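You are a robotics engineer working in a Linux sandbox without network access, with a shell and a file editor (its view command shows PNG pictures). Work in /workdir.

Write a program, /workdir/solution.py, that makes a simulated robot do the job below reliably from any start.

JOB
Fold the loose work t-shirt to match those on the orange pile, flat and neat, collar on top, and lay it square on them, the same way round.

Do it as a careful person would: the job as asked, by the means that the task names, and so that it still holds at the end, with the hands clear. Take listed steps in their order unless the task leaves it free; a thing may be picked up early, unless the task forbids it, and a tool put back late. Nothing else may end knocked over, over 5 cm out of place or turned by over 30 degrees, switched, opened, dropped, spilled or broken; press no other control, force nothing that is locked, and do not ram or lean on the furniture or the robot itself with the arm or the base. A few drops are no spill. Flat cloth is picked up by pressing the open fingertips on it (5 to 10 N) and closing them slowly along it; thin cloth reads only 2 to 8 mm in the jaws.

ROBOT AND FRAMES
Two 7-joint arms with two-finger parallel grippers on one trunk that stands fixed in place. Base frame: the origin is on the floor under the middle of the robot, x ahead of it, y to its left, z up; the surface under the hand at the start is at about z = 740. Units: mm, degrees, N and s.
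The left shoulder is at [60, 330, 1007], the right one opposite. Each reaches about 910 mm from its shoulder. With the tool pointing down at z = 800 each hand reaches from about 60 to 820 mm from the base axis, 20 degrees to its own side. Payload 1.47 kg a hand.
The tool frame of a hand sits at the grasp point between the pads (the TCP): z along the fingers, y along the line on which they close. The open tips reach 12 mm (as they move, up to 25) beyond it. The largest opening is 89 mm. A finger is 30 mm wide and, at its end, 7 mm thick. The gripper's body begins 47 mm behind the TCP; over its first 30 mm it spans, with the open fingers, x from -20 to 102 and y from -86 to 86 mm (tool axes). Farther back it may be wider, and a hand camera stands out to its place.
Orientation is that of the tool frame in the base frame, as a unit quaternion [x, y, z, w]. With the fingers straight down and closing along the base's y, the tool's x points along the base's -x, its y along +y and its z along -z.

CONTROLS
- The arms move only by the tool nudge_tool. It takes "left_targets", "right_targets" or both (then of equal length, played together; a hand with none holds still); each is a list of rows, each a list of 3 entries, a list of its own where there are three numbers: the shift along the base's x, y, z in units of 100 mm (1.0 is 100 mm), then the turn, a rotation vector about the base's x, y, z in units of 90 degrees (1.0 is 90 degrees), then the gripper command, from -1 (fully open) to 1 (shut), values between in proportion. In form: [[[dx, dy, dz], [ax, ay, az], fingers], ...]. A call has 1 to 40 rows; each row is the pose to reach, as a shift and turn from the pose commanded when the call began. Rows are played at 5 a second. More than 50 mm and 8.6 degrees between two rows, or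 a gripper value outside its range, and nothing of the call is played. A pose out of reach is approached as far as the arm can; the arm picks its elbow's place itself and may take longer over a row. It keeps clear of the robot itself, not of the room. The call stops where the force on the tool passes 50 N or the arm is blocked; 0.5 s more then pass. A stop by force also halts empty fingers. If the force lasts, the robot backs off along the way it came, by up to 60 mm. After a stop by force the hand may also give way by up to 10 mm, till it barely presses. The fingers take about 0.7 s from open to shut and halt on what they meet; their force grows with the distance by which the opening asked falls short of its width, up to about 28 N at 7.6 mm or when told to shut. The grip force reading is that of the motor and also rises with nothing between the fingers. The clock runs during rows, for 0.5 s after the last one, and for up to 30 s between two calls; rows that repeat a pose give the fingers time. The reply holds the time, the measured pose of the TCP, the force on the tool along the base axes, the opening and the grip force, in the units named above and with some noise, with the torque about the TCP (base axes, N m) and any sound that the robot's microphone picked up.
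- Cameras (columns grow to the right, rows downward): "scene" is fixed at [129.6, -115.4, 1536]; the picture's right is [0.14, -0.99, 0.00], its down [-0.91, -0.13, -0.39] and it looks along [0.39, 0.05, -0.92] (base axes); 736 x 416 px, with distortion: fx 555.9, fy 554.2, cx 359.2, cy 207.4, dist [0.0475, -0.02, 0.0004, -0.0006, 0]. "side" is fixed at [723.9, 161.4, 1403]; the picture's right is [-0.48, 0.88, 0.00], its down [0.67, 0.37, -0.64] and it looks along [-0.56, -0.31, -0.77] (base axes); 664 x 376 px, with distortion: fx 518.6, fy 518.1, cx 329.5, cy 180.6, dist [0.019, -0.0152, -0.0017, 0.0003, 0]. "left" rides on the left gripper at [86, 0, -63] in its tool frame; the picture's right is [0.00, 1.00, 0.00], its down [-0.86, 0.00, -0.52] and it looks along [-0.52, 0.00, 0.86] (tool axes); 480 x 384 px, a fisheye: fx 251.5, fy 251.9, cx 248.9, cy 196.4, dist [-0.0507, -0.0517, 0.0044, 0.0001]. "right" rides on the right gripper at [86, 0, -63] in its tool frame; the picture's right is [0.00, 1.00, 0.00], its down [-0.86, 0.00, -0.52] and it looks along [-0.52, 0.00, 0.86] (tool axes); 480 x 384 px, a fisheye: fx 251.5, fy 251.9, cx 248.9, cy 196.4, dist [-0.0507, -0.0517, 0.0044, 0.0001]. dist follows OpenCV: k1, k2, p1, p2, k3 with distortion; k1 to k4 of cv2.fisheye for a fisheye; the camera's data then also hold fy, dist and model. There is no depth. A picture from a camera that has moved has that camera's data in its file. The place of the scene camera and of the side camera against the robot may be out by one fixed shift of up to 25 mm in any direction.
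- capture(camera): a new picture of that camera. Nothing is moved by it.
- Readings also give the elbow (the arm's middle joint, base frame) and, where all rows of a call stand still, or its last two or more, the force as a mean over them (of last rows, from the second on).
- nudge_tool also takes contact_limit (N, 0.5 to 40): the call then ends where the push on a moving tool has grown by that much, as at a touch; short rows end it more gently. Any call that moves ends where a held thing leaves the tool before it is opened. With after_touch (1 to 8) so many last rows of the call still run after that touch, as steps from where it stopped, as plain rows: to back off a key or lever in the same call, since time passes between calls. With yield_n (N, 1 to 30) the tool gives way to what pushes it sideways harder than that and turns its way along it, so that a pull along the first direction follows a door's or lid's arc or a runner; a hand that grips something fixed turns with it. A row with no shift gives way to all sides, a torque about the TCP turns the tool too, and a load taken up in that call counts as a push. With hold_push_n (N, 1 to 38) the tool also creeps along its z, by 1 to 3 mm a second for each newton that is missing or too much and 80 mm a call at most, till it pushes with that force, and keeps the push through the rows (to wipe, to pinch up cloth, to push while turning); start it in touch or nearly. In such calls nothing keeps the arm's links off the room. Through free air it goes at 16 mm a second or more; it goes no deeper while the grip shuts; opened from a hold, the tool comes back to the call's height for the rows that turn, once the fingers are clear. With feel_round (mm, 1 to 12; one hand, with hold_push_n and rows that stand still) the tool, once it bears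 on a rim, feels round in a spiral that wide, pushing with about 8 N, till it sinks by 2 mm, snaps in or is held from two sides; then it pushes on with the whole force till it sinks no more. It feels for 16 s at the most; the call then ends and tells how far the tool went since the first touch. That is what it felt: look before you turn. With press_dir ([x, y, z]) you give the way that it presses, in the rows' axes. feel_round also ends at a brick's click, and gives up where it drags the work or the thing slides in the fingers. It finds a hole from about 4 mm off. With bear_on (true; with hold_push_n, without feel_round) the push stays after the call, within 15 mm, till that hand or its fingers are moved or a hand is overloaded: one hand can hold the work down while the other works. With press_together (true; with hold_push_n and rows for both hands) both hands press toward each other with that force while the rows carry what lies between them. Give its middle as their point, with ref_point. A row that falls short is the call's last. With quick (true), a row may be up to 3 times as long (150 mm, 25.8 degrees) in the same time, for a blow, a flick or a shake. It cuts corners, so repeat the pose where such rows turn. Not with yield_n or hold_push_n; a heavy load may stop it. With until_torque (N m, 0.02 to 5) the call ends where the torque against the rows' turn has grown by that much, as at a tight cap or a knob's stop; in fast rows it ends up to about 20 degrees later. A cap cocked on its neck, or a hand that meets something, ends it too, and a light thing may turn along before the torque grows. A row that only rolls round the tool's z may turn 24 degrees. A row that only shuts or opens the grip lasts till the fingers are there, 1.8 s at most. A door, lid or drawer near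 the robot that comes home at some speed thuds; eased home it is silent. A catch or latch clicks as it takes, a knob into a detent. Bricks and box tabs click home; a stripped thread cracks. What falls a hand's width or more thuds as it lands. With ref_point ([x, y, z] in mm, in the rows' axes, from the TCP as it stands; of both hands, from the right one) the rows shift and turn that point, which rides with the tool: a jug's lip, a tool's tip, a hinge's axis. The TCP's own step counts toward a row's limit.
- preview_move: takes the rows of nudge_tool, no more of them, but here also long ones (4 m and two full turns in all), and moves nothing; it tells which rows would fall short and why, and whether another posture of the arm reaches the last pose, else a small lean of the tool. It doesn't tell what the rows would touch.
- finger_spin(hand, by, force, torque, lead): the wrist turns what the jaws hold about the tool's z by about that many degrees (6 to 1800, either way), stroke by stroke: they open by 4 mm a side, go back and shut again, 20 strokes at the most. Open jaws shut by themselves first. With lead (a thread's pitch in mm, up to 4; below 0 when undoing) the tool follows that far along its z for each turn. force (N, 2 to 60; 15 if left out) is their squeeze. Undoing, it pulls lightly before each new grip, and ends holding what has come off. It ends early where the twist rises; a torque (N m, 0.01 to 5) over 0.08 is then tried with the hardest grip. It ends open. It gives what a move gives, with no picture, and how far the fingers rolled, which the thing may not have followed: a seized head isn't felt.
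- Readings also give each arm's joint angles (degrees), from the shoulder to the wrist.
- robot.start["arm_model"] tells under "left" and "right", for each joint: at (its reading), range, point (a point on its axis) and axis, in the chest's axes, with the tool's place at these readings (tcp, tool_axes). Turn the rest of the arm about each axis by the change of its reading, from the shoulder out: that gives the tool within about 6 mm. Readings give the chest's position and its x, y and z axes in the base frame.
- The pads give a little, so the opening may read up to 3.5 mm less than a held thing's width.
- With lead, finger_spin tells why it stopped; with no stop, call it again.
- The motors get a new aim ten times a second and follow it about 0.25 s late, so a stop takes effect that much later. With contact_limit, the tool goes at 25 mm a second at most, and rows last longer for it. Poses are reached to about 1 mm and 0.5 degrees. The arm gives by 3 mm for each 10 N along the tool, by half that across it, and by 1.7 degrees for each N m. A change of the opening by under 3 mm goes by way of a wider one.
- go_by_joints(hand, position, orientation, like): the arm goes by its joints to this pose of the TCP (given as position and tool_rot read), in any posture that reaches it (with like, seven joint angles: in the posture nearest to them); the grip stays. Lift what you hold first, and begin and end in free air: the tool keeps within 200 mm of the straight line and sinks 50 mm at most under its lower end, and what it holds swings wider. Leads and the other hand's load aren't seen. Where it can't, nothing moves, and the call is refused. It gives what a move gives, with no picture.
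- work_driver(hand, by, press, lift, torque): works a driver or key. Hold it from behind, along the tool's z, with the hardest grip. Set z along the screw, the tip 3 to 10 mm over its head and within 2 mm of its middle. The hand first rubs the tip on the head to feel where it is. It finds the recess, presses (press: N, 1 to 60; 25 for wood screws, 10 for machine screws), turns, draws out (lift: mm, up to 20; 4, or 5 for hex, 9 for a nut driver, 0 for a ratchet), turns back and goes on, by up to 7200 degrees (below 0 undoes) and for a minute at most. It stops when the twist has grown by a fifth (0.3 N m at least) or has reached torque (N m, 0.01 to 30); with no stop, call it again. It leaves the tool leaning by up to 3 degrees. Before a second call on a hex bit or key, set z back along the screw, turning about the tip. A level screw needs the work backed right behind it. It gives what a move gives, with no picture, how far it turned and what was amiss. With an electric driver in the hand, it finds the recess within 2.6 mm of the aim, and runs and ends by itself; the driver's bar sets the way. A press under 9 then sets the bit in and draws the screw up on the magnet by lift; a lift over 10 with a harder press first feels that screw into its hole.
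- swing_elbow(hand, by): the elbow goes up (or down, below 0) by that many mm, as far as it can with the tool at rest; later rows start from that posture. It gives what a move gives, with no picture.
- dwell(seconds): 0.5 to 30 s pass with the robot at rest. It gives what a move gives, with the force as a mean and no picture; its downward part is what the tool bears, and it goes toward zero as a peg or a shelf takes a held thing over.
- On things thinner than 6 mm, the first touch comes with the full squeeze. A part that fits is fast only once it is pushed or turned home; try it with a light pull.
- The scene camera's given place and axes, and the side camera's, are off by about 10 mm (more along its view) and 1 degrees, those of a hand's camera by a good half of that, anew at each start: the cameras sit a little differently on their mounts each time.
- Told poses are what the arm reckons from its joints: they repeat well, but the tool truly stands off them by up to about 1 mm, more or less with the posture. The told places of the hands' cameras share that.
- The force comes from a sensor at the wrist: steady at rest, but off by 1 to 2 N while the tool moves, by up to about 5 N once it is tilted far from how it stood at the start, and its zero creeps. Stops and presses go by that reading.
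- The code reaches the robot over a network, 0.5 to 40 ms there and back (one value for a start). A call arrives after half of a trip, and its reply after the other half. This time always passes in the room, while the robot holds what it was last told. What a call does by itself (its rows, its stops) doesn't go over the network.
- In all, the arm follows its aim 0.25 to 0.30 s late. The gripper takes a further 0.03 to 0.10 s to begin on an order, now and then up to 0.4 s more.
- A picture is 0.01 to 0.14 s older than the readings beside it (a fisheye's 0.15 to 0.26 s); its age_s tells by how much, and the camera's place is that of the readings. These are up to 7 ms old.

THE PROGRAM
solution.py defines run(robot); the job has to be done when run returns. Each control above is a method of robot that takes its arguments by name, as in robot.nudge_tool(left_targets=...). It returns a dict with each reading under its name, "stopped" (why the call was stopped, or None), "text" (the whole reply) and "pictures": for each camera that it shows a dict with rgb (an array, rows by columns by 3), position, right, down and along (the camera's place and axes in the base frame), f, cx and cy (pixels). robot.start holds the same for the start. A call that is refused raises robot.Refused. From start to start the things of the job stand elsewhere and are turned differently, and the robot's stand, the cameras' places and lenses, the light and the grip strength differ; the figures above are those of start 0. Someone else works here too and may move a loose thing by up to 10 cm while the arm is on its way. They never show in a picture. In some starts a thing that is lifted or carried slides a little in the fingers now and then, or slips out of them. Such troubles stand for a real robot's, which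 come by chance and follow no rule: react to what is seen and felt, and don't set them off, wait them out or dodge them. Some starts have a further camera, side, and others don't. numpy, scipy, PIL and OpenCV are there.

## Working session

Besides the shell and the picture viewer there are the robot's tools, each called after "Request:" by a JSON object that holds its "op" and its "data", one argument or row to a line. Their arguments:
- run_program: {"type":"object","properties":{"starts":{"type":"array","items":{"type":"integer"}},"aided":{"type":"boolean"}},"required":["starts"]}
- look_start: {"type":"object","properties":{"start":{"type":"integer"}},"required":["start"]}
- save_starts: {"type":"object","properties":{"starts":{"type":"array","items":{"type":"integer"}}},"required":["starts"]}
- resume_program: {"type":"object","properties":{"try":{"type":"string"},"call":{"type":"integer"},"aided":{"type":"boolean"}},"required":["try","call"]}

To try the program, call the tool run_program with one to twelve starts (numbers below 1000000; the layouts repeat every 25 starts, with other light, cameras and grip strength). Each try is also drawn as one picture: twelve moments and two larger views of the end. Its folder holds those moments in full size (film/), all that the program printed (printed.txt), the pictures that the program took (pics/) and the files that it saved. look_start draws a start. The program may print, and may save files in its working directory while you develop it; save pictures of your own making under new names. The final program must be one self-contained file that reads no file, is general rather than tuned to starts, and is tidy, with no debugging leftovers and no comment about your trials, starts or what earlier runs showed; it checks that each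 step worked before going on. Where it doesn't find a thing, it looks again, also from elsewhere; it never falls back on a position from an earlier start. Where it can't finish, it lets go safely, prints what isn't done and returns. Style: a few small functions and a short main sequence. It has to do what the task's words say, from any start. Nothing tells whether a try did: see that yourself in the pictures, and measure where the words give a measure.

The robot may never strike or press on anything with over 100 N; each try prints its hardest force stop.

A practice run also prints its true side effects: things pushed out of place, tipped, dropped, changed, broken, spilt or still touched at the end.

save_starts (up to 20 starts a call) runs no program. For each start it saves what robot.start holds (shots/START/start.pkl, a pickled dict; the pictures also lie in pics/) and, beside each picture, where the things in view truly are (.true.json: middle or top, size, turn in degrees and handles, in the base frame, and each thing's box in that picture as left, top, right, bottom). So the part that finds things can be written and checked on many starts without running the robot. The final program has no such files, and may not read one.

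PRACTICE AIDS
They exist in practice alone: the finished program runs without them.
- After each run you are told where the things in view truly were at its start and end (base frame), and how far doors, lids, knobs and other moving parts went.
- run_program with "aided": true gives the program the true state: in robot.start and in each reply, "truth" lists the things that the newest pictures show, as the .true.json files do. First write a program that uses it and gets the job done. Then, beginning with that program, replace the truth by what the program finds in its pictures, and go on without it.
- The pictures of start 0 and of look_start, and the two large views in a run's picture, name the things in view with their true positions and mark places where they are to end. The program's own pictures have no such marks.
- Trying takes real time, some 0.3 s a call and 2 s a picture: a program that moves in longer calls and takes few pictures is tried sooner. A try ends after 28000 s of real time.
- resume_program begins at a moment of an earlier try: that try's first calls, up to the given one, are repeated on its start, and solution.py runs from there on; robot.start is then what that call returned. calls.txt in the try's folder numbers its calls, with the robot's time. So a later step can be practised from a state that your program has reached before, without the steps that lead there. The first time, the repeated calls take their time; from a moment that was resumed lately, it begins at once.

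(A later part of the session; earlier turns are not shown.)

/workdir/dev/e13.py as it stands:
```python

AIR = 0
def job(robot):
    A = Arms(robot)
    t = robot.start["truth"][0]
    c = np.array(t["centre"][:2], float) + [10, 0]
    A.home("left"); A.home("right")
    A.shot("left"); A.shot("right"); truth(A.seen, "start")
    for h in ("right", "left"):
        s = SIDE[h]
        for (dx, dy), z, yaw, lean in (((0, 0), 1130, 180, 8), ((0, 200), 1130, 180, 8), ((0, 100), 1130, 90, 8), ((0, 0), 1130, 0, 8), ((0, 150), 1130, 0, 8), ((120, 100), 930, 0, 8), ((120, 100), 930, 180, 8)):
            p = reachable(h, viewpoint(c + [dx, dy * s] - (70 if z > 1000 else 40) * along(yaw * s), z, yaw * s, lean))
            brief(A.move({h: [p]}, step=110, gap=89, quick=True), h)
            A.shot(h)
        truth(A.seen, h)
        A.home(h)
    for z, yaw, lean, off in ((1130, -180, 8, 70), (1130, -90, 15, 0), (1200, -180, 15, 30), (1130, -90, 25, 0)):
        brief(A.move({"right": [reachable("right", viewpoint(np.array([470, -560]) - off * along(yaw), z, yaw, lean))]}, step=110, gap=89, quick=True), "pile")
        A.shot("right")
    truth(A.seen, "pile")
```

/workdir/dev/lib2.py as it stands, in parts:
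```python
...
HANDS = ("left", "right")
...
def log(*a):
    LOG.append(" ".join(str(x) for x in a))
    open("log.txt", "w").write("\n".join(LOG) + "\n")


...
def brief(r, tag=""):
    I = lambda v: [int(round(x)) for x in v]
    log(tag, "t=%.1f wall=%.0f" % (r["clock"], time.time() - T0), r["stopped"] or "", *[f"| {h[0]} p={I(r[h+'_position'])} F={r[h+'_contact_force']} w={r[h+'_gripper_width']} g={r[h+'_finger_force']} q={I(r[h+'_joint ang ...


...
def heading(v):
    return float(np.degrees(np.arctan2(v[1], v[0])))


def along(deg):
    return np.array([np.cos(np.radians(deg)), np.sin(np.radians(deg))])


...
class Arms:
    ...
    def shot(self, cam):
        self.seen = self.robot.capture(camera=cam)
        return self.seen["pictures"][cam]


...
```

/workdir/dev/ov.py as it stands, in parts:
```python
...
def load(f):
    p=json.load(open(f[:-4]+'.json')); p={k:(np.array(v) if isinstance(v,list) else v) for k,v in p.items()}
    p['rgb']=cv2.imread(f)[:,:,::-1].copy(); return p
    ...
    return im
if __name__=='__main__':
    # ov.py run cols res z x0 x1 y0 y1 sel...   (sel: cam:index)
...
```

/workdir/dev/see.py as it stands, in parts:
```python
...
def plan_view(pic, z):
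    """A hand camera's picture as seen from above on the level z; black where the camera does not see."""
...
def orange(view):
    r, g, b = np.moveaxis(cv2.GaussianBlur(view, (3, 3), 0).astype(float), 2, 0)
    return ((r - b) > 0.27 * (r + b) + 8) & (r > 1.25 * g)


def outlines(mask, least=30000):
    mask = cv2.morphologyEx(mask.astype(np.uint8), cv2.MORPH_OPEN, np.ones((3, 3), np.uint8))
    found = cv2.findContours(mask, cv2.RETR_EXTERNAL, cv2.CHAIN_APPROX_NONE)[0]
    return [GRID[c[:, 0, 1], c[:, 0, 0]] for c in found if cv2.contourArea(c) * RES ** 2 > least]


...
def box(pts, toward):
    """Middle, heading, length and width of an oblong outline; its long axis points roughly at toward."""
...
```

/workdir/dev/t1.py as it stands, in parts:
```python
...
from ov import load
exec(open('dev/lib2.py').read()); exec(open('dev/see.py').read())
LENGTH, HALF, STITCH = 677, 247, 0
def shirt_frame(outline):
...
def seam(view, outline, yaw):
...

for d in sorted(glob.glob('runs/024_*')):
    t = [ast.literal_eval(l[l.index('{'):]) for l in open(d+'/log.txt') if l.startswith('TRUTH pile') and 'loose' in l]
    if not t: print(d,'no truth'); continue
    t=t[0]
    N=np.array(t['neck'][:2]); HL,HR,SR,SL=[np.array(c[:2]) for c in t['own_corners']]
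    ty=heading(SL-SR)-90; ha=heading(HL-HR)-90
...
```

```bash
cd /workdir; python dev/ov.py 027_start102 4 3 746 100 900 -550 550 right:2 right:3 right:4 right:5 right:6 right:7 right:8 left:2 left:3 left:4 left:5 left:6 left:7 left:8 right:1 left:1; grep -c TROUBLE runs/027_*/log.txt; grep "^right\|^left\|^pile" runs/027_start102/log.txt | cut -c1-250
```

```text
runs/027_start100/log.txt:0
runs/027_start101/log.txt:0
runs/027_start102/log.txt:0
runs/027_start103/log.txt:0
runs/027_start104/log.txt:0
runs/027_start105/log.txt:0
runs/027_start106/log.txt:0
runs/027_start111/log.txt:0
runs/027_start112/log.txt:0
runs/027_start116/log.txt:0
runs/027_start122/log.txt:0
runs/027_start123/log.txt:0
right t=9.5 wall=14  | l p=[450, 330, 1105] F=[0.2, -0.1, -0.1] w=88.7 g=0.0 q=[2, -17, -1, 111, 0, 85, 0] | r p=[456, 64, 1156] F=[-0.1, 0.1, 0.1] w=88.7 g=0.0 q=[25, 17, 30, 68, -15, 92, 52]
right t=11.4 wall=18  | l p=[450, 330, 1105] F=[0.2, -0.1, 0.1] w=88.7 g=0.1 q=[1, -17, -1, 112, 0, 85, 0] | r p=[454, -131, 1154] F=[-0.6, -0.1, 0.0] w=88.7 g=0.1 q=[7, -12, 19, 100, 0, 84, 26]
right t=13.8 wall=22  | l p=[450, 330, 1105] F=[-0.1, 0.1, -0.2] w=88.7 g=0.0 q=[1, -17, -1, 111, 0, 85, 0] | r p=[460, -43, 1155] F=[0.0, 0.3, 0.0] w=88.7 g=0.2 q=[14, 2, 18, 86, 6, 89, -57]
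right t=15.4 wall=25  | l p=[450, 330, 1105] F=[0.0, 0.0, -0.2] w=88.7 g=0.0 q=[2, -17, -1, 112, 0, 85, 0] | r p=[466, 63, 1155] F=[-0.2, 0.1, 0.5] w=88.7 g=0.0 q=[23, 25, 30, 55, -7, 100, -131]
right t=16.4 wall=28  | l p=[450, 330, 1104] F=[0.2, 0.0, 0.1] w=88.7 g=0.1 q=[2, -17, -1, 111, 0, 85, 0] | r p=[466, -84, 1154] F=[-0.3, -0.1, -0.2] w=88.7 g=0.1 q=[6, 10, 26, 74, 0, 104, -147]
right t=18.4 wall=31  | l p=[450, 330, 1105] F=[0.1, -0.3, 0.0] w=88.7 g=0.0 q=[2, -17, -1, 111, 0, 85, 0] | r p=[618, -36, 956] F=[-0.1, 0.2, 0.1] w=88.7 g=0.2 q=[14, 44, 23, 56, -12, 89, -146]
right t=21.5 wall=36  | l p=[450, 330, 1105] F=[0.2, 0.2, 0.0] w=88.7 g=0.2 q=[2, -17, -1, 111, 0, 85, 0] | r p=[544, -34, 954] F=[-0.1, 0.3, -0.2] w=88.7 g=0.0 q=[36, 14, -3, 103, -4, 56, 35]
left t=25.0 wall=42  | l p=[455, 68, 1155] F=[-0.3, 0.2, 0.0] w=88.7 g=0.0 q=[13, -5, 21, 93, -3, 85, 35] | r p=[450, -330, 1105] F=[-0.4, 0.0, -0.1] w=88.7 g=0.1 q=[0, -17, 0, 112, 0, 85, 0]
left t=26.9 wall=45  | l p=[454, 261, 1155] F=[0.0, 0.3, 0.2] w=88.7 g=0.1 q=[4, -20, 5, 108, 0, 84, 10] | r p=[450, -330, 1105] F=[-0.1, -0.1, 0.1] w=88.7 g=0.0 q=[0, -17, 0, 111, 0, 85, 0]
left t=29.3 wall=49  | l p=[460, 174, 1155] F=[0.3, 0.2, -0.2] w=88.7 g=0.1 q=[18, -9, -1, 97, 8, 90, -73] | r p=[450, -330, 1105] F=[-0.1, 0.0, 0.1] w=88.7 g=0.1 q=[0, -17, 0, 111, 0, 85, 0]
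left t=30.9 wall=53  | l p=[468, 65, 1155] F=[0.5, 0.1, -0.1] w=88.7 g=0.0 q=[25, 12, 7, 70, 3, 105, -147] | r p=[450, -330, 1105] F=[-0.3, 0.1, -0.4] w=88.7 g=0.1 q=[0, -17, 0, 112, 0, 85, 0]
left t=32.0 wall=56  | l p=[467, 216, 1155] F=[0.3, 0.3, -0.2] w=88.7 g=0.1 q=[14, -1, 0, 86, 2, 103, -165] | r p=[450, -329, 1105] F=[-0.1, 0.2, 0.2] w=88.7 g=0.0 q=[0, -17, 0, 111, 0, 85, 0]
left t=33.2 wall=60  | l p=[618, 164, 958] F=[0.9, -0.6, 1.1] w=88.7 g=0.3 q=[14, 30, 2, 77, 1, 81, -164] | r p=[450, -330, 1105] F=[-0.7, 0.2, 0.3] w=88.7 g=0.1 q=[0, -17, 0, 112, 0, 85, 0]
left t=35.6 wall=64  | l p=[543, 166, 952] F=[-0.5, 0.7, 0.6] w=88.7 g=0.1 q=[33, 3, -13, 118, -2, 51, 21] | r p=[450, -330, 1105] F=[-0.3, 0.3, -0.1] w=88.7 g=0.1 q=[0, -17, 0, 111, 0, 85, 0]
pile t=39.0 wall=72  | l p=[450, 330, 1105] F=[0.1, 0.0, 0.0] w=88.7 g=0.1 q=[0, -17, 0, 112, 0, 85, 0] | r p=[463, -560, 1155] F=[-0.2, 0.2, 0.0] w=88.7 g=0.0 q=[-10, -7, -20, 95, 2, 85, -30]
pile t=40.8 wall=77  | l p=[450, 330, 1105] F=[0.4, 0.2, -0.2] w=88.7 g=0.1 q=[0, -17, 0, 112, 0, 85, 0] | r p=[470, -627, 1154] F=[-0.5, 0.3, 0.2] w=88.7 g=0.0 q=[-26, 21, -24, 59, 20, 112, -133]
pile t=42.6 wall=81  | l p=[450, 330, 1106] F=[0.5, -0.3, -0.1] w=88.7 g=0.0 q=[0, -17, 0, 111, 0, 85, 0] | r p=[434, -560, 1223] F=[0.3, -0.7, -0.1] w=88.7 g=0.1 q=[-13, -13, -19, 91, 4, 89, -31]
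pile t=45.3 wall=87  | l p=[450, 330, 1105] F=[0.1, 0.0, 0.1] w=88.7 g=0.2 q=[0, -17, 0, 112, 0, 85, 0] | r p=[469, -612, 1153] F=[0.0, 0.0, -0.2] w=88.7 g=0.0 q=[-30, 27, -25, 52, 30, 121, -133]
```

View /workdir/dev/m.png

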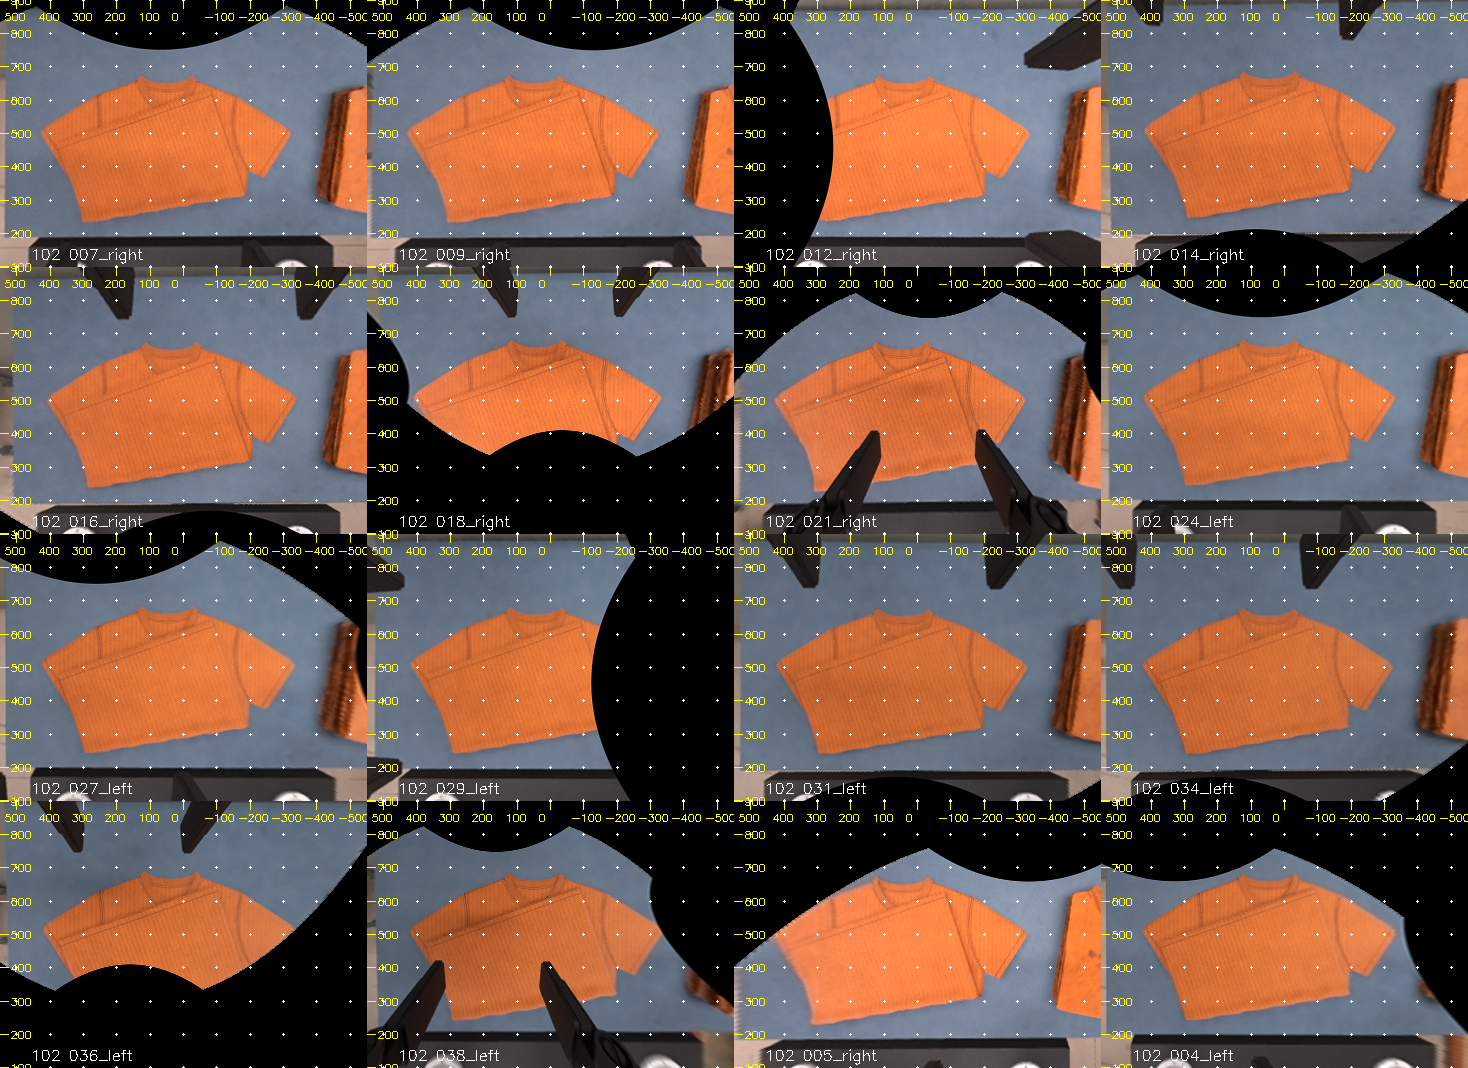

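```bash
cd /workdir; cat > dev/t2.py <<'EOF'
import sys,glob,ast,time; sys.path.insert(0,'dev')
from ov import load
exec(open('dev/lib2.py').read()); exec(open('dev/see.py').read())
from scipy.optimize import least_squares
from scipy.spatial import cKDTree
src=open('dev/t1.py').read(); exec(src[src.index('LENGTH'):src.index('for d in sorted')])
LEVEL=744
def corrected(pic, x):
    axes = np.array([pic[k] for k in ("right", "down", "along")])
    turned = Rot.from_rotvec(x[3:] @ axes, degrees=True).apply(axes)
    return {**pic, "position": pic["position"] + x[:3] @ axes, **dict(zip(("right", "down", "along"), turned))}

def calibrate(pics, shapes):
    def placed(x):
        for pic, shape in zip(pics, shapes):
            new = corrected(pic, x)
            rays = np.c_[shape, np.full(len(shape), LEVEL)] - pic["position"]
            rays = sum(np.outer(rays @ pic[k], new[k]) for k in ("right", "down", "along"))
            yield (new["position"] + rays * (LEVEL - new["position"][2]) / rays[:, 2:])[:, :2]
    def gaps(x):
        first, *rest = placed(x)
        first = first.astype(np.float32)
        return np.r_[[cv2.pointPolygonTest(first, p, True) for p in np.vstack(rest)[::6].tolist()], x * [.3, .3, .2, 3, 3, 3]]
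    return least_squares(gaps, np.zeros(6), loss="cauchy", f_scale=2, diff_step=None, jac=lambda x: np.array([(gaps(x + d) - gaps(x - d)) / (2 * d.sum()) for d in np.diag([.5, .5, .5, .05, .05, .05])]).T, max_nfev=25).x

def meas(pic,t):
    N=np.array(t['neck'][:2]); HL,HR,SR,SL=[np.array(c[:2]) for c in t['own_corners']]
    ty=heading(SL-SR)-90; ha=heading(HL-HR)-90
    v=plan_view(pic,LEVEL); o=min(outlines(orange(v)),key=lambda c:np.linalg.norm(c.mean(0)-N))
    n,yaw,span,rise=shirt_frame(o); a,dd,s,med,nxt=seam(v,o,yaw)
    th=np.radians(a-yaw); off=dd-n@along(a)
    v0=(LENGTH-(off+17))/(1+np.cos(th)); M=n-v0*along(yaw)+(LENGTH-v0)*along(a); hr=M-HALF*along(a+90)
    return np.r_[(n-N)@along(ty),(n-N)@along(ty+90),yaw-ty,span,a-ha,(hr-HR)@along(ha),(hr-HR)@along(ha+90),s]
if __name__=='__main__':
  sets=eval(sys.argv[1]); allr={i:[] for i in range(len(sets))}; cal={}
  for d in sorted(glob.glob('runs/027_*')):
    t=[ast.literal_eval(l[l.index('{'):]) for l in open(d+'/log.txt') if l.startswith('TRUTH start') and 'loose' in l][0]
    for h in HANDS:
        pics=[load(f) for f in sorted(glob.glob(d+f'/pics/*_{h}.png'))[2:9]]
        shapes=[min(outlines(orange(plan_view(p,LEVEL))),key=lambda c:np.linalg.norm(c.mean(0)-t['centre'][:2])) for p in pics]
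        for k,s in enumerate(sets):
            t0=time.time(); x=calibrate([pics[i] for i in s],[shapes[i] for i in s]); dt=time.time()-t0
            m=meas(corrected(pics[0],x),t); allr[k].append(np.r_[m,x])
            if k==0: cal[d,h]=x; print(d[9:],h[0],s,np.round(x,1).tolist(),np.round(m,1).tolist(),round(dt,1))
  import pickle; pickle.dump(cal,open('dev/cal.pkl','wb'))
  for k,s in enumerate(sets):
    a=np.array(allr[k]); print(s,'mean',np.round(a[:,:8].mean(0),1),'sd',np.round(a[:,:8].std(0),1),'x vs first',np.round((a[:,8:]-np.array(allr[0])[:,8:]).std(0),2))
EOF
python dev/t2.py "[(0,1,2,3,4,5,6),(0,4,6),(0,1,3,6),(0,2,6),(0,4),(0,3,6),(0,1,4,6)]"
```

```text
start100 l (0, 1, 2, 3, 4, 5, 6) [2.3, 2.3, 2.0, 0.5, 0.5, -0.3] [0.0, -0.2, 0.1, 758.0, -0.1, 3.8, -1.6, 4.6] 1.3
start100 r (0, 1, 2, 3, 4, 5, 6) [1.3, 1.0, -6.5, -1.4, -0.1, 1.2] [8.0, -2.4, -1.1, 768.1, -0.8, 10.1, -2.4, 6.7] 1.7
start101 l (0, 1, 2, 3, 4, 5, 6) [1.5, -2.9, -3.6, 0.3, 0.3, 0.4] [-2.8, -3.4, -0.5, 749.8, -0.2, 2.5, -1.5, 6.1] 0.9
start101 r (0, 1, 2, 3, 4, 5, 6) [-0.1, 0.8, -16.8, -1.2, 0.7, 1.9] [10.3, -3.3, -1.6, 784.1, -1.5, 7.5, -5.0, 5.2] 1.1
start102 l (0, 1, 2, 3, 4, 5, 6) [4.5, 1.7, -0.1, -0.1, -0.4, -0.1] [-2.0, 0.8, -0.1, 748.0, -0.2, 2.6, 0.4, 5.9] 0.8
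start102 r (0, 1, 2, 3, 4, 5, 6) [0.8, -0.4, -3.6, 0.4, 0.2, 0.6] [-3.9, -1.8, -0.7, 750.1, -0.3, 1.0, 1.8, 6.0] 0.6
start103 l (0, 1, 2, 3, 4, 5, 6) [0.3, 5.2, -2.7, -0.3, 0.2, -0.7] [1.6, 5.3, 1.1, 750.1, 1.0, 10.4, 1.3, 5.5] 0.7
start103 r (0, 1, 2, 3, 4, 5, 6) [7.0, -5.0, 8.5, -0.9, -0.8, 0.5] [1.0, -5.3, -1.2, 752.3, -1.1, 1.4, -4.5, 6.6] 0.9
start104 l (0, 1, 2, 3, 4, 5, 6) [2.5, 2.4, -20.6, 0.5, 0.5, -0.0] [-1.9, -4.4, -0.7, 759.5, -0.8, -1.5, -2.4, 4.0] 0.8
start104 r (0, 1, 2, 3, 4, 5, 6) [2.8, -13.4, 5.3, -1.1, 0.7, 2.4] [0.6, -9.2, -2.1, 752.6, -2.1, -0.9, -6.7, 5.7] 2.3
start105 l (0, 1, 2, 3, 4, 5, 6) [3.6, 0.2, -0.3, -0.7, -0.1, -0.2] [-1.3, -3.8, -0.4, 758.2, -0.3, 2.3, -2.8, 6.0] 2.0
start105 r (0, 1, 2, 3, 4, 5, 6) [2.6, 3.0, 6.3, 0.3, 0.9, -0.0] [-3.7, 0.6, -0.1, 749.9, -0.1, 2.2, 1.9, 6.9] 0.6
start106 l (0, 1, 2, 3, 4, 5, 6) [5.1, -0.0, -3.3, 0.5, -0.5, 0.2] [-0.3, -3.6, -0.1, 757.7, -0.1, 3.1, -3.0, 6.0] 1.1
start106 r (0, 1, 2, 3, 4, 5, 6) [4.2, -0.1, 3.7, -0.1, -0.0, 0.5] [-3.2, -4.0, -0.6, 750.7, -0.6, 0.4, -2.0, 5.9] 0.9
start111 l (0, 1, 2, 3, 4, 5, 6) [4.0, 0.3, 8.9, 0.2, 0.5, -0.9] [-3.5, 1.3, 0.4, 749.4, 0.2, 3.4, 0.5, 4.3] 0.8
start111 r (0, 1, 2, 3, 4, 5, 6) [2.7, 0.7, 1.4, -0.3, -0.2, 0.3] [-4.3, -0.7, -0.3, 748.9, -0.3, 0.7, 1.2, 5.6] 0.9
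start112 l (0, 1, 2, 3, 4, 5, 6) [6.1, -2.9, 3.6, 0.2, 0.5, -0.7] [-1.0, 0.2, 0.7, 758.0, 0.8, 6.0, 0.2, 6.9] 1.0
start112 r (0, 1, 2, 3, 4, 5, 6) [-3.8, -8.7, -14.7, -1.4, 0.6, 2.2] [5.2, -3.0, -1.7, 760.9, -1.6, 6.4, -2.5, 6.2] 0.9
start116 l (0, 1, 2, 3, 4, 5, 6) [-0.5, 2.8, 0.4, 0.5, 0.1, 0.3] [-0.8, -1.9, -0.5, 756.6, -0.3, 2.9, -1.2, 4.6] 0.5
start116 r (0, 1, 2, 3, 4, 5, 6) [5.0, 4.9, -3.0, 0.2, 1.0, 0.2] [-2.9, 4.4, 0.4, 752.2, 0.6, 6.1, 4.4, 5.7] 0.7
start122 l (0, 1, 2, 3, 4, 5, 6) [3.1, 4.2, -9.2, -0.2, -0.7, 0.1] [-0.9, -1.1, 0.0, 756.3, -0.2, 3.3, -2.6, 6.8] 1.1
start122 r (0, 1, 2, 3, 4, 5, 6) [1.6, -0.7, 0.5, 0.2, 0.5, 0.2] [-2.8, 0.4, 0.2, 750.3, 0.2, 4.1, 0.4, 5.8] 0.6
start123 l (0, 1, 2, 3, 4, 5, 6) [-1.0, -2.8, -5.2, -0.3, 0.3, -1.3] [1.0, 1.8, 1.0, 754.1, 1.0, 9.2, 0.3, 6.1] 0.9
start123 r (0, 1, 2, 3, 4, 5, 6) [1.4, 1.9, -14.9, -0.5, -0.2, -0.3] [1.0, -2.4, -0.2, 768.0, -0.2, 4.3, -2.2, 6.7] 1.3
(0, 1, 2, 3, 4, 5, 6) mean [-3.00e-01 -1.50e+00 -3.00e-01  7.56e+02 -3.00e-01  3.80e+00 -1.20e+00
  5.80e+00] sd [3.6 3.1 0.8 8.  0.8 3.1 2.5 0.8] x vs first [0. 0. 0. 0. 0. 0.]
(0, 4, 6) mean [ -2.4  -3.1  -0.9 747.6  -0.8   1.   -1.3   5.8] sd [4.8 8.4 2.1 7.1 2.1 7.1 5.9 0.8] x vs first [3.46 2.54 5.26 0.38 0.58 1.4 ]
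(0, 1, 3, 6) mean [-1.300e+00 -9.000e-01 -4.000e-01  7.526e+02 -3.000e-01  3.000e+00
 -3.000e-01  5.800e+00] sd [2.2 3.1 1.1 5.4 1.1 3.4 2.3 0.8] x vs first [3.4  3.31 3.08 0.29 0.41 0.25]
(0, 2, 6) mean [-2.000e-01 -3.400e+00 -9.000e-01  7.478e+02 -9.000e-01  2.500e+00
 -2.000e+00  5.800e+00] sd [4.  7.2 2.9 4.7 2.9 7.7 4.7 0.8] x vs first [11.12  3.03  5.01  0.55  1.67  1.86]
(0, 4) mean [-1.020e+01 -6.000e-01  1.000e-01  7.183e+02  1.000e-01 -3.000e-01
  2.000e+00  5.500e+00] sd [13.8  7.9  1.  51.6  1.  10.   5.5  0.9] x vs first [ 5.75  8.24 32.11  0.38  0.45  0.76]
(0, 3, 6) mean [-3.600e+00 -2.300e+00 -9.000e-01  7.466e+02 -8.000e-01 -3.000e-01
 -1.000e-01  5.800e+00] sd [2.4 7.  2.6 6.3 2.7 9.1 3.8 0.8] x vs first [6.91 6.14 5.43 0.56 1.2  1.73]
(0, 1, 4, 6) mean [-1.300e+00 -1.600e+00 -3.000e-01  7.537e+02 -3.000e-01  2.900e+00
 -9.000e-01  5.800e+00] sd [3.7 4.1 0.9 6.3 0.9 3.8 3.1 0.8] x vs first [1.78 2.29 2.65 0.25 0.18 0.25]
```

```bash
cd /workdir; sed -i 's/        self.seen = self.robot.capture(camera=cam)/        time.sleep(0.6)\n        self.seen = self.robot.capture(camera=cam)/' dev/lib2.py; cat dev/lib2.py dev/see.py dev/e13.py > solution.py; grep -n "sleep" solution.py
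```

```text
149:        time.sleep(0.6)
```

Request:
{"op": "run_program", "data": {
  "starts": [100,101,102,103,104,105,106,111,112,116,122,123],
  "aided": true
}}

```text
start 100: the program ran to its end; ended at 56 s after 42 calls; force stops 0; side effects: none; picture: runs/028_start100/film.png
truly, at the start (base frame, mm): loose work t-shirt middle [455.0, 51.0, 744.0], its own corners (two of the hem, then the upper outer ends) [[474.0, 364.0, 747.0], [642.0, -100.0, 746.0], [534.0, -328.0, 741.0], [531.0, 395.0, 741.0]], the middle of its top edge [664.0, 34.0, 742.0], 64% lying open
truly, at the end (base frame, mm): loose work t-shirt middle [455.0, 51.0, 744.0], its own corners (two of the hem, then the upper outer ends) [[474.0, 364.0, 747.0], [642.0, -100.0, 746.0], [534.0, -328.0, 741.0], [531.0, 395.0, 741.0]], the middle of its top edge [664.0, 34.0, 742.0], 64% lying open; folded orange t-shirt middle [428.0, -577.0, 789.0], turned -87.0 degrees; folded orange t-shirt middle [437.0, -577.0, 769.0], turned -86.0 degrees; folded orange t-shirt middle [442.0, -574.0, 749.0], turned -88.0 degrees

start 101: the program ran to its end; ended at 58 s after 42 calls; force stops 0; side effects: none; picture: runs/028_start101/film.png
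truly, at the start (base frame, mm): loose work t-shirt middle [454.0, 44.0, 744.0], its own corners (two of the hem, then the upper outer ends) [[427.0, 357.0, 747.0], [662.0, -77.0, 746.0], [589.0, -319.0, 741.0], [478.0, 396.0, 741.0]], the middle of its top edge [664.0, 58.0, 742.0], 64% lying open
truly, at the end (base frame, mm): loose work t-shirt middle [454.0, 44.0, 744.0], its own corners (two of the hem, then the upper outer ends) [[427.0, 357.0, 747.0], [662.0, -77.0, 746.0], [589.0, -319.0, 741.0], [478.0, 396.0, 741.0]], the middle of its top edge [664.0, 58.0, 742.0], 64% lying open; folded orange t-shirt middle [534.0, -583.0, 789.0], turned -77.0 degrees; folded orange t-shirt middle [543.0, -588.0, 769.0], turned -76.0 degrees; folded orange t-shirt middle [547.0, -578.0, 749.0], turned -79.0 degrees

start 102: the program ran to its end; ended at 56 s after 42 calls; force stops 0; side effects: none; picture: runs/028_start102/film.png
truly, at the start (base frame, mm): loose work t-shirt middle [451.0, 65.0, 744.0], its own corners (two of the hem, then the upper outer ends) [[474.0, 378.0, 747.0], [637.0, -88.0, 746.0], [526.0, -315.0, 741.0], [531.0, 409.0, 741.0]], the middle of its top edge [660.0, 46.0, 742.0], 64% lying open
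truly, at the end (base frame, mm): loose work t-shirt middle [451.0, 65.0, 744.0], its own corners (two of the hem, then the upper outer ends) [[474.0, 378.0, 747.0], [637.0, -88.0, 746.0], [526.0, -315.0, 741.0], [531.0, 409.0, 741.0]], the middle of its top edge [660.0, 46.0, 742.0], 64% lying open; folded orange t-shirt middle [461.0, -570.0, 789.0], turned -99.0 degrees; folded orange t-shirt middle [469.0, -584.0, 769.0], turned -98.0 degrees; folded orange t-shirt middle [475.0, -576.0, 749.0], turned -101.0 degrees

start 103: the program ran to its end; ended at 50 s after 42 calls; force stops 0; side effects: none; picture: runs/028_start103/film.png
truly, at the start (base frame, mm): loose work t-shirt middle [468.0, 4.0, 744.0], its own corners (two of the hem, then the upper outer ends) [[448.0, 318.0, 747.0], [672.0, -122.0, 746.0], [593.0, -362.0, 741.0], [501.0, 356.0, 741.0]], the middle of its top edge [677.0, 13.0, 742.0], 64% lying open
truly, at the end (base frame, mm): loose work t-shirt middle [468.0, 4.0, 744.0], its own corners (two of the hem, then the upper outer ends) [[448.0, 318.0, 747.0], [672.0, -122.0, 746.0], [593.0, -362.0, 741.0], [501.0, 356.0, 741.0]], the middle of its top edge [677.0, 13.0, 742.0], 64% lying open; folded orange t-shirt middle [402.0, -623.0, 789.0], turned -87.0 degrees; folded orange t-shirt middle [412.0, -623.0, 769.0], turned -86.0 degrees; folded orange t-shirt middle [417.0, -620.0, 749.0], turned -89.0 degrees

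start 104: the program ran to its end; ended at 56 s after 42 calls; force stops 0; side effects: none; picture: runs/028_start104/film.png
truly, at the start (base frame, mm): loose work t-shirt middle [478.0, 41.0, 744.0], its own corners (two of the hem, then the upper outer ends) [[474.0, 355.0, 747.0], [676.0, -96.0, 746.0], [584.0, -332.0, 741.0], [529.0, 390.0, 741.0]], the middle of its top edge [687.0, 39.0, 742.0], 64% lying open
truly, at the end (base frame, mm): loose work t-shirt middle [478.0, 41.0, 744.0], its own corners (two of the hem, then the upper outer ends) [[474.0, 355.0, 747.0], [676.0, -96.0, 746.0], [584.0, -332.0, 741.0], [529.0, 390.0, 741.0]], the middle of its top edge [687.0, 39.0, 742.0], 64% lying open; folded orange t-shirt middle [460.0, -599.0, 789.0], turned -96.0 degrees; folded orange t-shirt middle [469.0, -611.0, 769.0], turned -95.0 degrees; folded orange t-shirt middle [475.0, -608.0, 749.0], turned -98.0 degrees

start 105: the program ran to its end; ended at 58 s after 42 calls; force stops 0; side effects: none; picture: runs/028_start105/film.png
truly, at the start (base frame, mm): loose work t-shirt middle [509.0, 132.0, 744.0], its own corners (two of the hem, then the upper outer ends) [[560.0, 442.0, 747.0], [680.0, -38.0, 746.0], [548.0, -254.0, 741.0], [620.0, 467.0, 741.0]], the middle of its top edge [715.0, 93.0, 742.0], 64% lying open
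truly, at the end (base frame, mm): loose work t-shirt middle [509.0, 132.0, 744.0], its own corners (two of the hem, then the upper outer ends) [[560.0, 442.0, 747.0], [680.0, -38.0, 746.0], [548.0, -254.0, 741.0], [620.0, 467.0, 741.0]], the middle of its top edge [715.0, 93.0, 742.0], 64% lying open; folded orange t-shirt middle [548.0, -547.0, 789.0], turned -86.0 degrees; folded orange t-shirt middle [557.0, -546.0, 769.0], turned -85.0 degrees; folded orange t-shirt middle [563.0, -543.0, 749.0], turned -87.0 degrees

start 106: the program ran to its end; ended at 60 s after 42 calls; force stops 0; side effects: none; picture: runs/028_start106/film.png
truly, at the start (base frame, mm): loose work t-shirt middle [465.0, 151.0, 744.0], its own corners (two of the hem, then the upper outer ends) [[439.0, 464.0, 747.0], [671.0, 28.0, 746.0], [596.0, -213.0, 741.0], [492.0, 503.0, 741.0]], the middle of its top edge [674.0, 164.0, 742.0], 64% lying open
truly, at the end (base frame, mm): loose work t-shirt middle [465.0, 151.0, 744.0], its own corners (two of the hem, then the upper outer ends) [[439.0, 464.0, 747.0], [671.0, 28.0, 746.0], [596.0, -213.0, 741.0], [492.0, 503.0, 741.0]], the middle of its top edge [674.0, 164.0, 742.0], 64% lying open; folded orange t-shirt middle [517.0, -470.0, 789.0], turned -92.0 degrees; folded orange t-shirt middle [527.0, -477.0, 769.0], turned -91.0 degrees; folded orange t-shirt middle [533.0, -475.0, 749.0], turned -94.0 degrees

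start 111: the program ran to its end; ended at 55 s after 42 calls; force stops 0; side effects: none; picture: runs/028_start111/film.png
truly, at the start (base frame, mm): loose work t-shirt middle [520.0, 122.0, 744.0], its own corners (two of the hem, then the upper outer ends) [[524.0, 436.0, 747.0], [715.0, -19.0, 746.0], [618.0, -253.0, 741.0], [579.0, 470.0, 741.0]], the middle of its top edge [730.0, 116.0, 742.0], 64% lying open; folded orange t-shirt middle [544.0, -494.0, 789.0], turned -96.0 degrees
truly, at the end (base frame, mm): loose work t-shirt middle [520.0, 122.0, 744.0], its own corners (two of the hem, then the upper outer ends) [[524.0, 436.0, 747.0], [715.0, -19.0, 746.0], [618.0, -253.0, 741.0], [579.0, 470.0, 741.0]], the middle of its top edge [730.0, 116.0, 742.0], 64% lying open; folded orange t-shirt middle [544.0, -494.0, 789.0], turned -96.0 degrees; folded orange t-shirt middle [553.0, -505.0, 769.0], turned -94.0 degrees; folded orange t-shirt middle [559.0, -502.0, 749.0], turned -97.0 degrees

start 112: the program ran to its end; ended at 57 s after 42 calls; force stops 0; side effects: none; picture: runs/028_start112/film.png
truly, at the start (base frame, mm): loose work t-shirt middle [454.0, 27.0, 744.0], its own corners (two of the hem, then the upper outer ends) [[480.0, 340.0, 747.0], [638.0, -128.0, 746.0], [525.0, -354.0, 741.0], [538.0, 370.0, 741.0]], the middle of its top edge [663.0, 6.0, 742.0], 64% lying open
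truly, at the end (base frame, mm): loose work t-shirt middle [454.0, 27.0, 744.0], its own corners (two of the hem, then the upper outer ends) [[480.0, 340.0, 747.0], [638.0, -128.0, 746.0], [525.0, -354.0, 741.0], [538.0, 370.0, 741.0]], the middle of its top edge [663.0, 6.0, 742.0], 64% lying open; folded orange t-shirt middle [452.0, -568.0, 789.0], turned -95.0 degrees; folded orange t-shirt middle [461.0, -578.0, 769.0], turned -94.0 degrees; folded orange t-shirt middle [467.0, -576.0, 749.0], turned -97.0 degrees

start 116: the program ran to its end; ended at 58 s after 42 calls; force stops 0; side effects: none; picture: runs/028_start116/film.png
truly, at the start (base frame, mm): loose work t-shirt middle [426.0, 75.0, 744.0], its own corners (two of the hem, then the upper outer ends) [[456.0, 388.0, 747.0], [607.0, -83.0, 746.0], [491.0, -307.0, 741.0], [514.0, 417.0, 741.0]], the middle of its top edge [633.0, 50.0, 742.0], 64% lying open
truly, at the end (base frame, mm): loose work t-shirt middle [426.0, 75.0, 744.0], its own corners (two of the hem, then the upper outer ends) [[456.0, 388.0, 747.0], [607.0, -83.0, 746.0], [491.0, -307.0, 741.0], [514.0, 417.0, 741.0]], the middle of its top edge [633.0, 50.0, 742.0], 64% lying open; folded orange t-shirt middle [485.0, -571.0, 789.0], turned -99.0 degrees; folded orange t-shirt middle [493.0, -585.0, 769.0], turned -98.0 degrees; folded orange t-shirt middle [499.0, -577.0, 749.0], turned -101.0 degrees

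start 122: the program ran to its end; ended at 55 s after 42 calls; force stops 0; side effects: none; picture: runs/028_start122/film.png
truly, at the start (base frame, mm): loose work t-shirt middle [458.0, -18.0, 744.0], its own corners (two of the hem, then the upper outer ends) [[469.0, 296.0, 747.0], [648.0, -165.0, 746.0], [545.0, -396.0, 741.0], [526.0, 328.0, 741.0]], the middle of its top edge [667.0, -31.0, 742.0], 64% lying open
truly, at the end (base frame, mm): loose work t-shirt middle [458.0, -18.0, 744.0], its own corners (two of the hem, then the upper outer ends) [[469.0, 296.0, 747.0], [648.0, -165.0, 746.0], [545.0, -396.0, 741.0], [526.0, 328.0, 741.0]], the middle of its top edge [667.0, -31.0, 742.0], 64% lying open; folded orange t-shirt middle [421.0, -656.0, 789.0], turned -96.0 degrees; folded orange t-shirt middle [431.0, -668.0, 769.0], turned -95.0 degrees; folded orange t-shirt middle [436.0, -665.0, 749.0], turned -98.0 degrees

start 123: the program ran to its end; ended at 55 s after 42 calls; force stops 0; side effects: none; picture: runs/028_start123/film.png
truly, at the start (base frame, mm): loose work t-shirt middle [530.0, 119.0, 744.0], its own corners (two of the hem, then the upper outer ends) [[550.0, 432.0, 747.0], [717.0, -32.0, 746.0], [608.0, -261.0, 741.0], [607.0, 463.0, 741.0]], the middle of its top edge [739.0, 102.0, 742.0], 64% lying open; folded orange t-shirt middle [529.0, -457.0, 789.0], turned -96.0 degrees
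truly, at the end (base frame, mm): loose work t-shirt middle [530.0, 119.0, 744.0], its own corners (two of the hem, then the upper outer ends) [[550.0, 432.0, 747.0], [717.0, -32.0, 746.0], [608.0, -261.0, 741.0], [607.0, 463.0, 741.0]], the middle of its top edge [739.0, 102.0, 742.0], 64% lying open; folded orange t-shirt middle [529.0, -457.0, 789.0], turned -96.0 degrees; folded orange t-shirt middle [539.0, -469.0, 769.0], turned -95.0 degrees; folded orange t-shirt middle [544.0, -466.0, 749.0], turned -97.0 degrees
```

```bash
cd /workdir; sed -i 's/runs\/027_/runs\/028_/' dev/t2.py; sed -i 's/^LEVEL=744/LEVEL=744; np.set_printoptions(suppress=True,linewidth=200)/' dev/t2.py; python dev/t2.py "[(0,1,2,3,4,5,6),(0,4,6),(0,1,3,6),(0,2,6),(0,1,3),(0,1,4,6)]"
```

```text
start100 l (0, 1, 2, 3, 4, 5, 6) [2.9, -0.5, 6.0, 0.4, 0.5, -0.4] [-2.0, 0.4, -0.1, 748.0, 0.2, 4.7, 2.3, 4.8] 1.0
start100 r (0, 1, 2, 3, 4, 5, 6) [3.1, 7.6, 2.6, -0.2, -0.3, 0.4] [-2.0, -0.6, -0.1, 754.0, -0.0, 4.4, -0.1, 6.6] 0.5
start101 l (0, 1, 2, 3, 4, 5, 6) [1.8, -3.2, -2.8, 0.3, 0.4, 0.3] [-2.5, -1.6, -0.2, 748.4, 0.2, 3.7, -0.1, 5.6] 0.5
start101 r (0, 1, 2, 3, 4, 5, 6) [-3.3, 3.2, 3.9, 0.0, 0.8, 0.5] [-1.8, -3.2, -0.4, 750.1, -0.3, 2.8, -3.1, 5.0] 0.6
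start102 l (0, 1, 2, 3, 4, 5, 6) [4.5, 1.1, -1.5, -0.2, -0.3, -0.2] [-2.0, 1.6, 0.2, 752.0, 0.1, 3.1, 0.9, 6.1] 0.6
start102 r (0, 1, 2, 3, 4, 5, 6) [0.5, -0.6, -3.5, 0.4, 0.4, 0.4] [-2.0, -0.6, -0.2, 750.0, -0.1, 2.1, 0.7, 6.2] 0.6
start103 l (0, 1, 2, 3, 4, 5, 6) [0.7, 7.5, -1.1, -0.0, 0.1, -0.0] [-1.6, -0.3, -0.1, 749.9, 0.2, 5.1, 0.9, 5.8] 0.8
start103 r (0, 1, 2, 3, 4, 5, 6) [4.9, -4.0, 8.1, -0.6, -0.3, -0.3] [-0.9, -2.8, -0.3, 749.7, -0.2, 3.2, -2.7, 6.7] 0.7
start104 l (0, 1, 2, 3, 4, 5, 6) [2.0, 0.1, -13.6, 0.5, 0.8, -0.2] [-3.4, 0.6, 0.1, 750.2, 0.1, 1.7, 1.8, 4.0] 0.9
start104 r (0, 1, 2, 3, 4, 5, 6) [2.6, -3.2, 7.7, 0.4, 0.9, 0.7] [-3.2, -1.4, 0.1, 750.2, 0.1, 1.7, -0.2, 5.7] 0.7
start105 l (0, 1, 2, 3, 4, 5, 6) [3.2, 1.6, 6.8, -0.3, 0.2, -0.4] [-3.3, -0.0, 0.1, 751.7, 0.1, 1.7, 1.1, 6.0] 0.8
start105 r (0, 1, 2, 3, 4, 5, 6) [5.2, 1.8, 5.0, 0.2, 0.6, 0.0] [-2.3, 1.9, -0.1, 751.9, -0.3, 2.3, 1.3, 6.8] 0.5
start106 l (0, 1, 2, 3, 4, 5, 6) [3.2, 0.6, 1.4, 0.7, -0.3, 0.4] [-2.8, -3.7, -0.1, 749.5, 0.1, 3.1, -1.0, 5.9] 0.6
start106 r (0, 1, 2, 3, 4, 5, 6) [4.7, 1.4, 3.4, 0.1, 0.2, -0.1] [-3.1, -1.8, 0.1, 756.0, 0.1, 2.0, -0.6, 5.9] 0.5
start111 l (0, 1, 2, 3, 4, 5, 6) [3.8, 0.4, 8.4, 0.2, 0.4, -0.7] [-3.8, 0.5, 0.1, 749.2, -0.1, 1.8, 0.2, 4.3] 1.0
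start111 r (0, 1, 2, 3, 4, 5, 6) [3.5, 0.1, -0.3, -0.4, -0.3, 0.2] [-3.8, 0.7, -0.2, 751.0, -0.1, 1.5, 2.2, 5.5] 0.5
start112 l (0, 1, 2, 3, 4, 5, 6) [4.7, -3.9, 9.1, 0.2, 0.5, -0.0] [-3.0, 2.4, 0.4, 752.0, 0.2, 3.8, 1.8, 6.8] 0.7
start112 r (0, 1, 2, 3, 4, 5, 6) [-2.8, 0.2, -8.4, -0.2, 0.9, 0.5] [-1.0, 1.6, 0.1, 752.1, -0.1, 4.1, 0.9, 6.1] 0.8
start116 l (0, 1, 2, 3, 4, 5, 6) [-0.5, 1.1, 4.2, 0.3, 0.2, 0.1] [-1.4, 3.0, 0.3, 750.3, -0.1, 3.1, 0.4, 4.6] 0.6
start116 r (0, 1, 2, 3, 4, 5, 6) [7.4, 4.0, -0.9, 0.1, 0.8, 0.4] [-2.7, 2.2, -0.0, 750.4, -0.1, 2.8, 1.6, 5.8] 0.7
start122 l (0, 1, 2, 3, 4, 5, 6) [-0.6, 2.2, -2.4, -0.3, -0.3, 0.1] [-0.9, 2.8, 0.3, 750.4, 0.4, 6.1, 2.0, 6.5] 0.6
start122 r (0, 1, 2, 3, 4, 5, 6) [3.2, -0.4, -0.4, 0.2, 0.2, 0.3] [-2.7, 0.6, -0.1, 752.2, -0.1, 3.0, 1.0, 5.7] 0.5
start123 l (0, 1, 2, 3, 4, 5, 6) [0.9, 1.6, -2.5, 0.3, -0.1, -0.5] [-3.1, 2.6, 0.5, 750.0, 0.3, 3.7, 1.6, 6.3] 0.5
start123 r (0, 1, 2, 3, 4, 5, 6) [1.7, 2.3, -1.6, -0.1, -0.2, -0.4] [-3.0, -2.4, -0.2, 752.0, 0.1, 2.5, 0.3, 6.4] 0.5
(0, 1, 2, 3, 4, 5, 6) mean [ -2.4   0.1   0.  750.9   0.    3.1   0.5   5.8] sd [0.9 1.9 0.2 1.7 0.2 1.2 1.4 0.8] x vs first [0. 0. 0. 0. 0. 0.]
(0, 4, 6) mean [ -2.1  -0.4  -0.2 749.7  -0.1   3.2   0.5   5.8] sd [1.1 3.9 0.9 3.8 0.9 2.8 2.6 0.8] x vs first [1.71 0.86 1.77 0.12 0.25 0.77]
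(0, 1, 3, 6) mean [ -3.    0.2  -0.  749.6   0.    2.7   0.7   5.8] sd [1.  1.7 0.2 2.3 0.2 1.3 1.2 0.8] x vs first [1.53 0.57 0.78 0.07 0.14 0.04]
(0, 2, 6) mean [ -2.4  -0.2  -0.2 747.8  -0.1   3.    0.7   5.8] sd [0.9 3.1 1.5 3.8 1.6 5.1 1.8 0.8] x vs first [4.47 0.96 1.96 0.1  0.9  1.19]
(0, 1, 3) mean [ -2.3  -0.3  -0.  752.6   0.    3.1   0.6   5.8] sd [0.9 1.6 0.2 2.3 0.2 1.5 1.1 0.8] x vs first [1.91 0.99 1.   0.11 0.15 0.1 ]
(0, 1, 4, 6) mean [ -2.4   0.2  -0.  750.2   0.    2.9   0.6   5.8] sd [1.  2.1 0.3 2.3 0.2 1.1 1.2 0.8] x vs first [0.39 0.78 0.84 0.09 0.03 0.04]
```

```bash
cd /workdir; cat > dev/t3.py <<'EOF'
import sys; sys.argv=['x']; sys.path.insert(0,'dev')
from t2 import *
import pickle
cal=pickle.load(open('dev/cal.pkl','rb')); R={i:[] for i in range(5)}
for d in sorted(glob.glob('runs/028_*')):
    ts=[ast.literal_eval(l[l.index('{'):]) for l in open(d+'/log.txt') if l.startswith('TRUTH pile') and 'folded' in l]
    t=max(ts,key=lambda t:t['centre'][2]); P=np.array(t['centre'][:2]); ph=t['yaw']+90
    fs=sorted(glob.glob(d+'/pics/*_right.png'))
    for i,f in enumerate(fs[9:13]+fs[1:2]):
        pic=corrected(load(f),cal[d,'right'])
        os_=outlines(orange(plan_view(pic,794 if i<4 else 744)))
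        o=min(os_,key=lambda c:np.linalg.norm(c.mean(0)-P)); b=box(o,0)
        m=cv2.moments(o.astype(np.float32)); cen=np.array([m['m10'],m['m01']])/m['m00']
        r=np.r_[(b[:2]-P)@along(ph),(b[:2]-P)@along(ph+90),b[2]-ph,b[3:6],(cen-b[:2])@along(ph),m['m00']/b[3]/b[4]]
        R[i].append(r)
        if i in (0,4): print(d[9:],i,np.round(r,1),'cam-P',np.round(pic['position'][:2]-P), [round(cv2.contourArea(c.astype(np.float32))/1000) for c in os_], 'edge', round(o[:,1].max()-max((P + 143 * along(ph + 90) + k * along(ph))[1] for k in (-186, 186))))
for i in R: print(i,np.round(np.mean(R[i],0),2),np.round(np.std(R[i],0),2))
EOF
python dev/t3.py; python dev/ov.py 028_start1[01][12] 4 2 794 150 800 -900 -250 right:9 right:10 right:11 right:1
```

```text
start100 0 [ -0.6  -0.6   0.5 355.5 273.6   3.1  -4.6   0.9] cam-P [105.  16.] [91, 165] edge -8
start100 4 [-15.5 -27.4  -1.2 402.2 324.6   0.3  -5.4   0.9] cam-P [101. 244.] [122, 213] edge -14
start101 0 [ -2.5  -1.6   0.2 352.9 272.6   3.1  -4.6   0.9] cam-P [ 2. 27.] [159, 90] edge -18
start101 4 [ -9.8 -29.   -1.4 400.1 325.4   0.1  -7.9   0.9] cam-P [ -2. 256.] [213, 121] edge -24
start102 0 [ -2.   -0.   -0.1 354.1 272.6   3.1  -4.9   0.9] cam-P [80.  9.] [90, 164] edge -12
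start102 4 [ -8.9 -26.2  -1.7 400.2 324.3   0.2  -6.7   0.9] cam-P [ 76. 240.] [121, 213] edge -10
start103 0 [  0.8   0.1   0.1 357.8 272.9   3.2  -4.5   0.9] cam-P [139.  59.] [92, 168] edge -8
start103 4 [-19.1 -29.8  -1.1 404.8 330.2   0.9  -4.8   0.9] cam-P [134. 288.] [126, 215] edge -14
start104 0 [ -3.6  -1.2  -0.  354.1 271.9   2.7  -4.8   0.9] cam-P [80. 37.] [90, 153] edge -13
start104 4 [-11.3 -32.1  -1.4 402.2 330.5   0.   -6.4   0.9] cam-P [ 75. 268.] [124, 204] edge -13
start105 0 [ -4.7  -1.7   0.7 352.9 273.4   2.7  -4.6   0.9] cam-P [-13. -17.] [129, 91] edge -11
start105 4 [ -5.8 -29.5  -4.9 404.1 312.6  -7.2 -14.1   0.9] cam-P [-16. 212.] [171, 114] edge -17
start106 0 [ -4.1  -4.8   0.7 353.6 276.7   2.3  -4.6   0.9] cam-P [ 21. -94.] [144, 92] edge -11
start106 4 [ -5.4 -21.9  -0.9 400.5 312.5   1.6 -11.9   0.9] cam-P [ 15. 135.] [193, 113] edge -9
start111 0 [ -4.4  -0.3   1.4 353.3 275.6   2.5  -4.5   0.9] cam-P [ -4. -70.] [91, 141] edge -12
start111 4 [ -4.9 -29.   -8.3 413.9 297.7 -15.  -16.3   0.9] cam-P [ -8. 161.] [109, 180] edge -10
start112 0 [ -0.1  -1.1   0.4 355.1 273.5   3.2  -4.9   0.9] cam-P [91. 14.] [91, 167] edge -13
start112 4 [ -8.7 -26.8  -1.4 402.5 325.1   0.4  -7.    0.9] cam-P [ 89. 241.] [122, 216] edge -9
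start116 0 [ -1.8   0.9   0.3 353.4 272.9   2.9  -4.5   0.9] cam-P [53.  5.] [160, 91] edge -11
start116 4 [ -5.2 -24.1  -1.5 399.1 322.6   0.2  -6.3   0.9] cam-P [ 48. 234.] [212, 120] edge -9
start122 0 [  0.5   0.5  -0.1 355.5 274.4   2.8  -4.7   0.9] cam-P [120.  92.] [91, 174] edge -12
start122 4 [-11.5 -34.5  -2.2 402.9 340.9   2.2  -5.    0.9] cam-P [116. 322.] [128, 219] edge -12
start123 0 [ -4.8  -2.8   1.1 352.6 276.2   2.2  -4.4   0.9] cam-P [   9. -103.] [91, 139] edge -13
start123 4 [ -3.9 -23.7  -4.9 403.7 300.9  -7.7 -15.3   0.9] cam-P [  5. 126.] [110, 177] edge -11
0 [ -2.27  -1.06   0.43 354.22 273.85   2.81  -4.63   0.94] [1.97 1.51 0.44 1.45 1.48 0.33 0.18 0.  ]
1 [ -3.89  -1.28   0.46 353.02 273.69   2.82  -4.23   0.94] [1.57 1.27 0.43 1.13 1.39 0.37 0.31 0.  ]
2 [ -3.3   -1.14   0.51 354.11 273.92   2.61  -4.32   0.94] [1.93 1.48 0.43 1.34 1.37 0.25 0.38 0.  ]
3 [ -4.1   -1.21   0.47 353.17 273.88   2.8   -4.09   0.94] [1.58 1.19 0.42 1.2  1.26 0.32 0.46 0.  ]
4 [ -9.17 -27.83  -2.57 403.02 320.61  -2.01  -8.92   0.92] [ 4.42  3.46  2.17  3.69 11.97  4.99  4.06  0.02]
```

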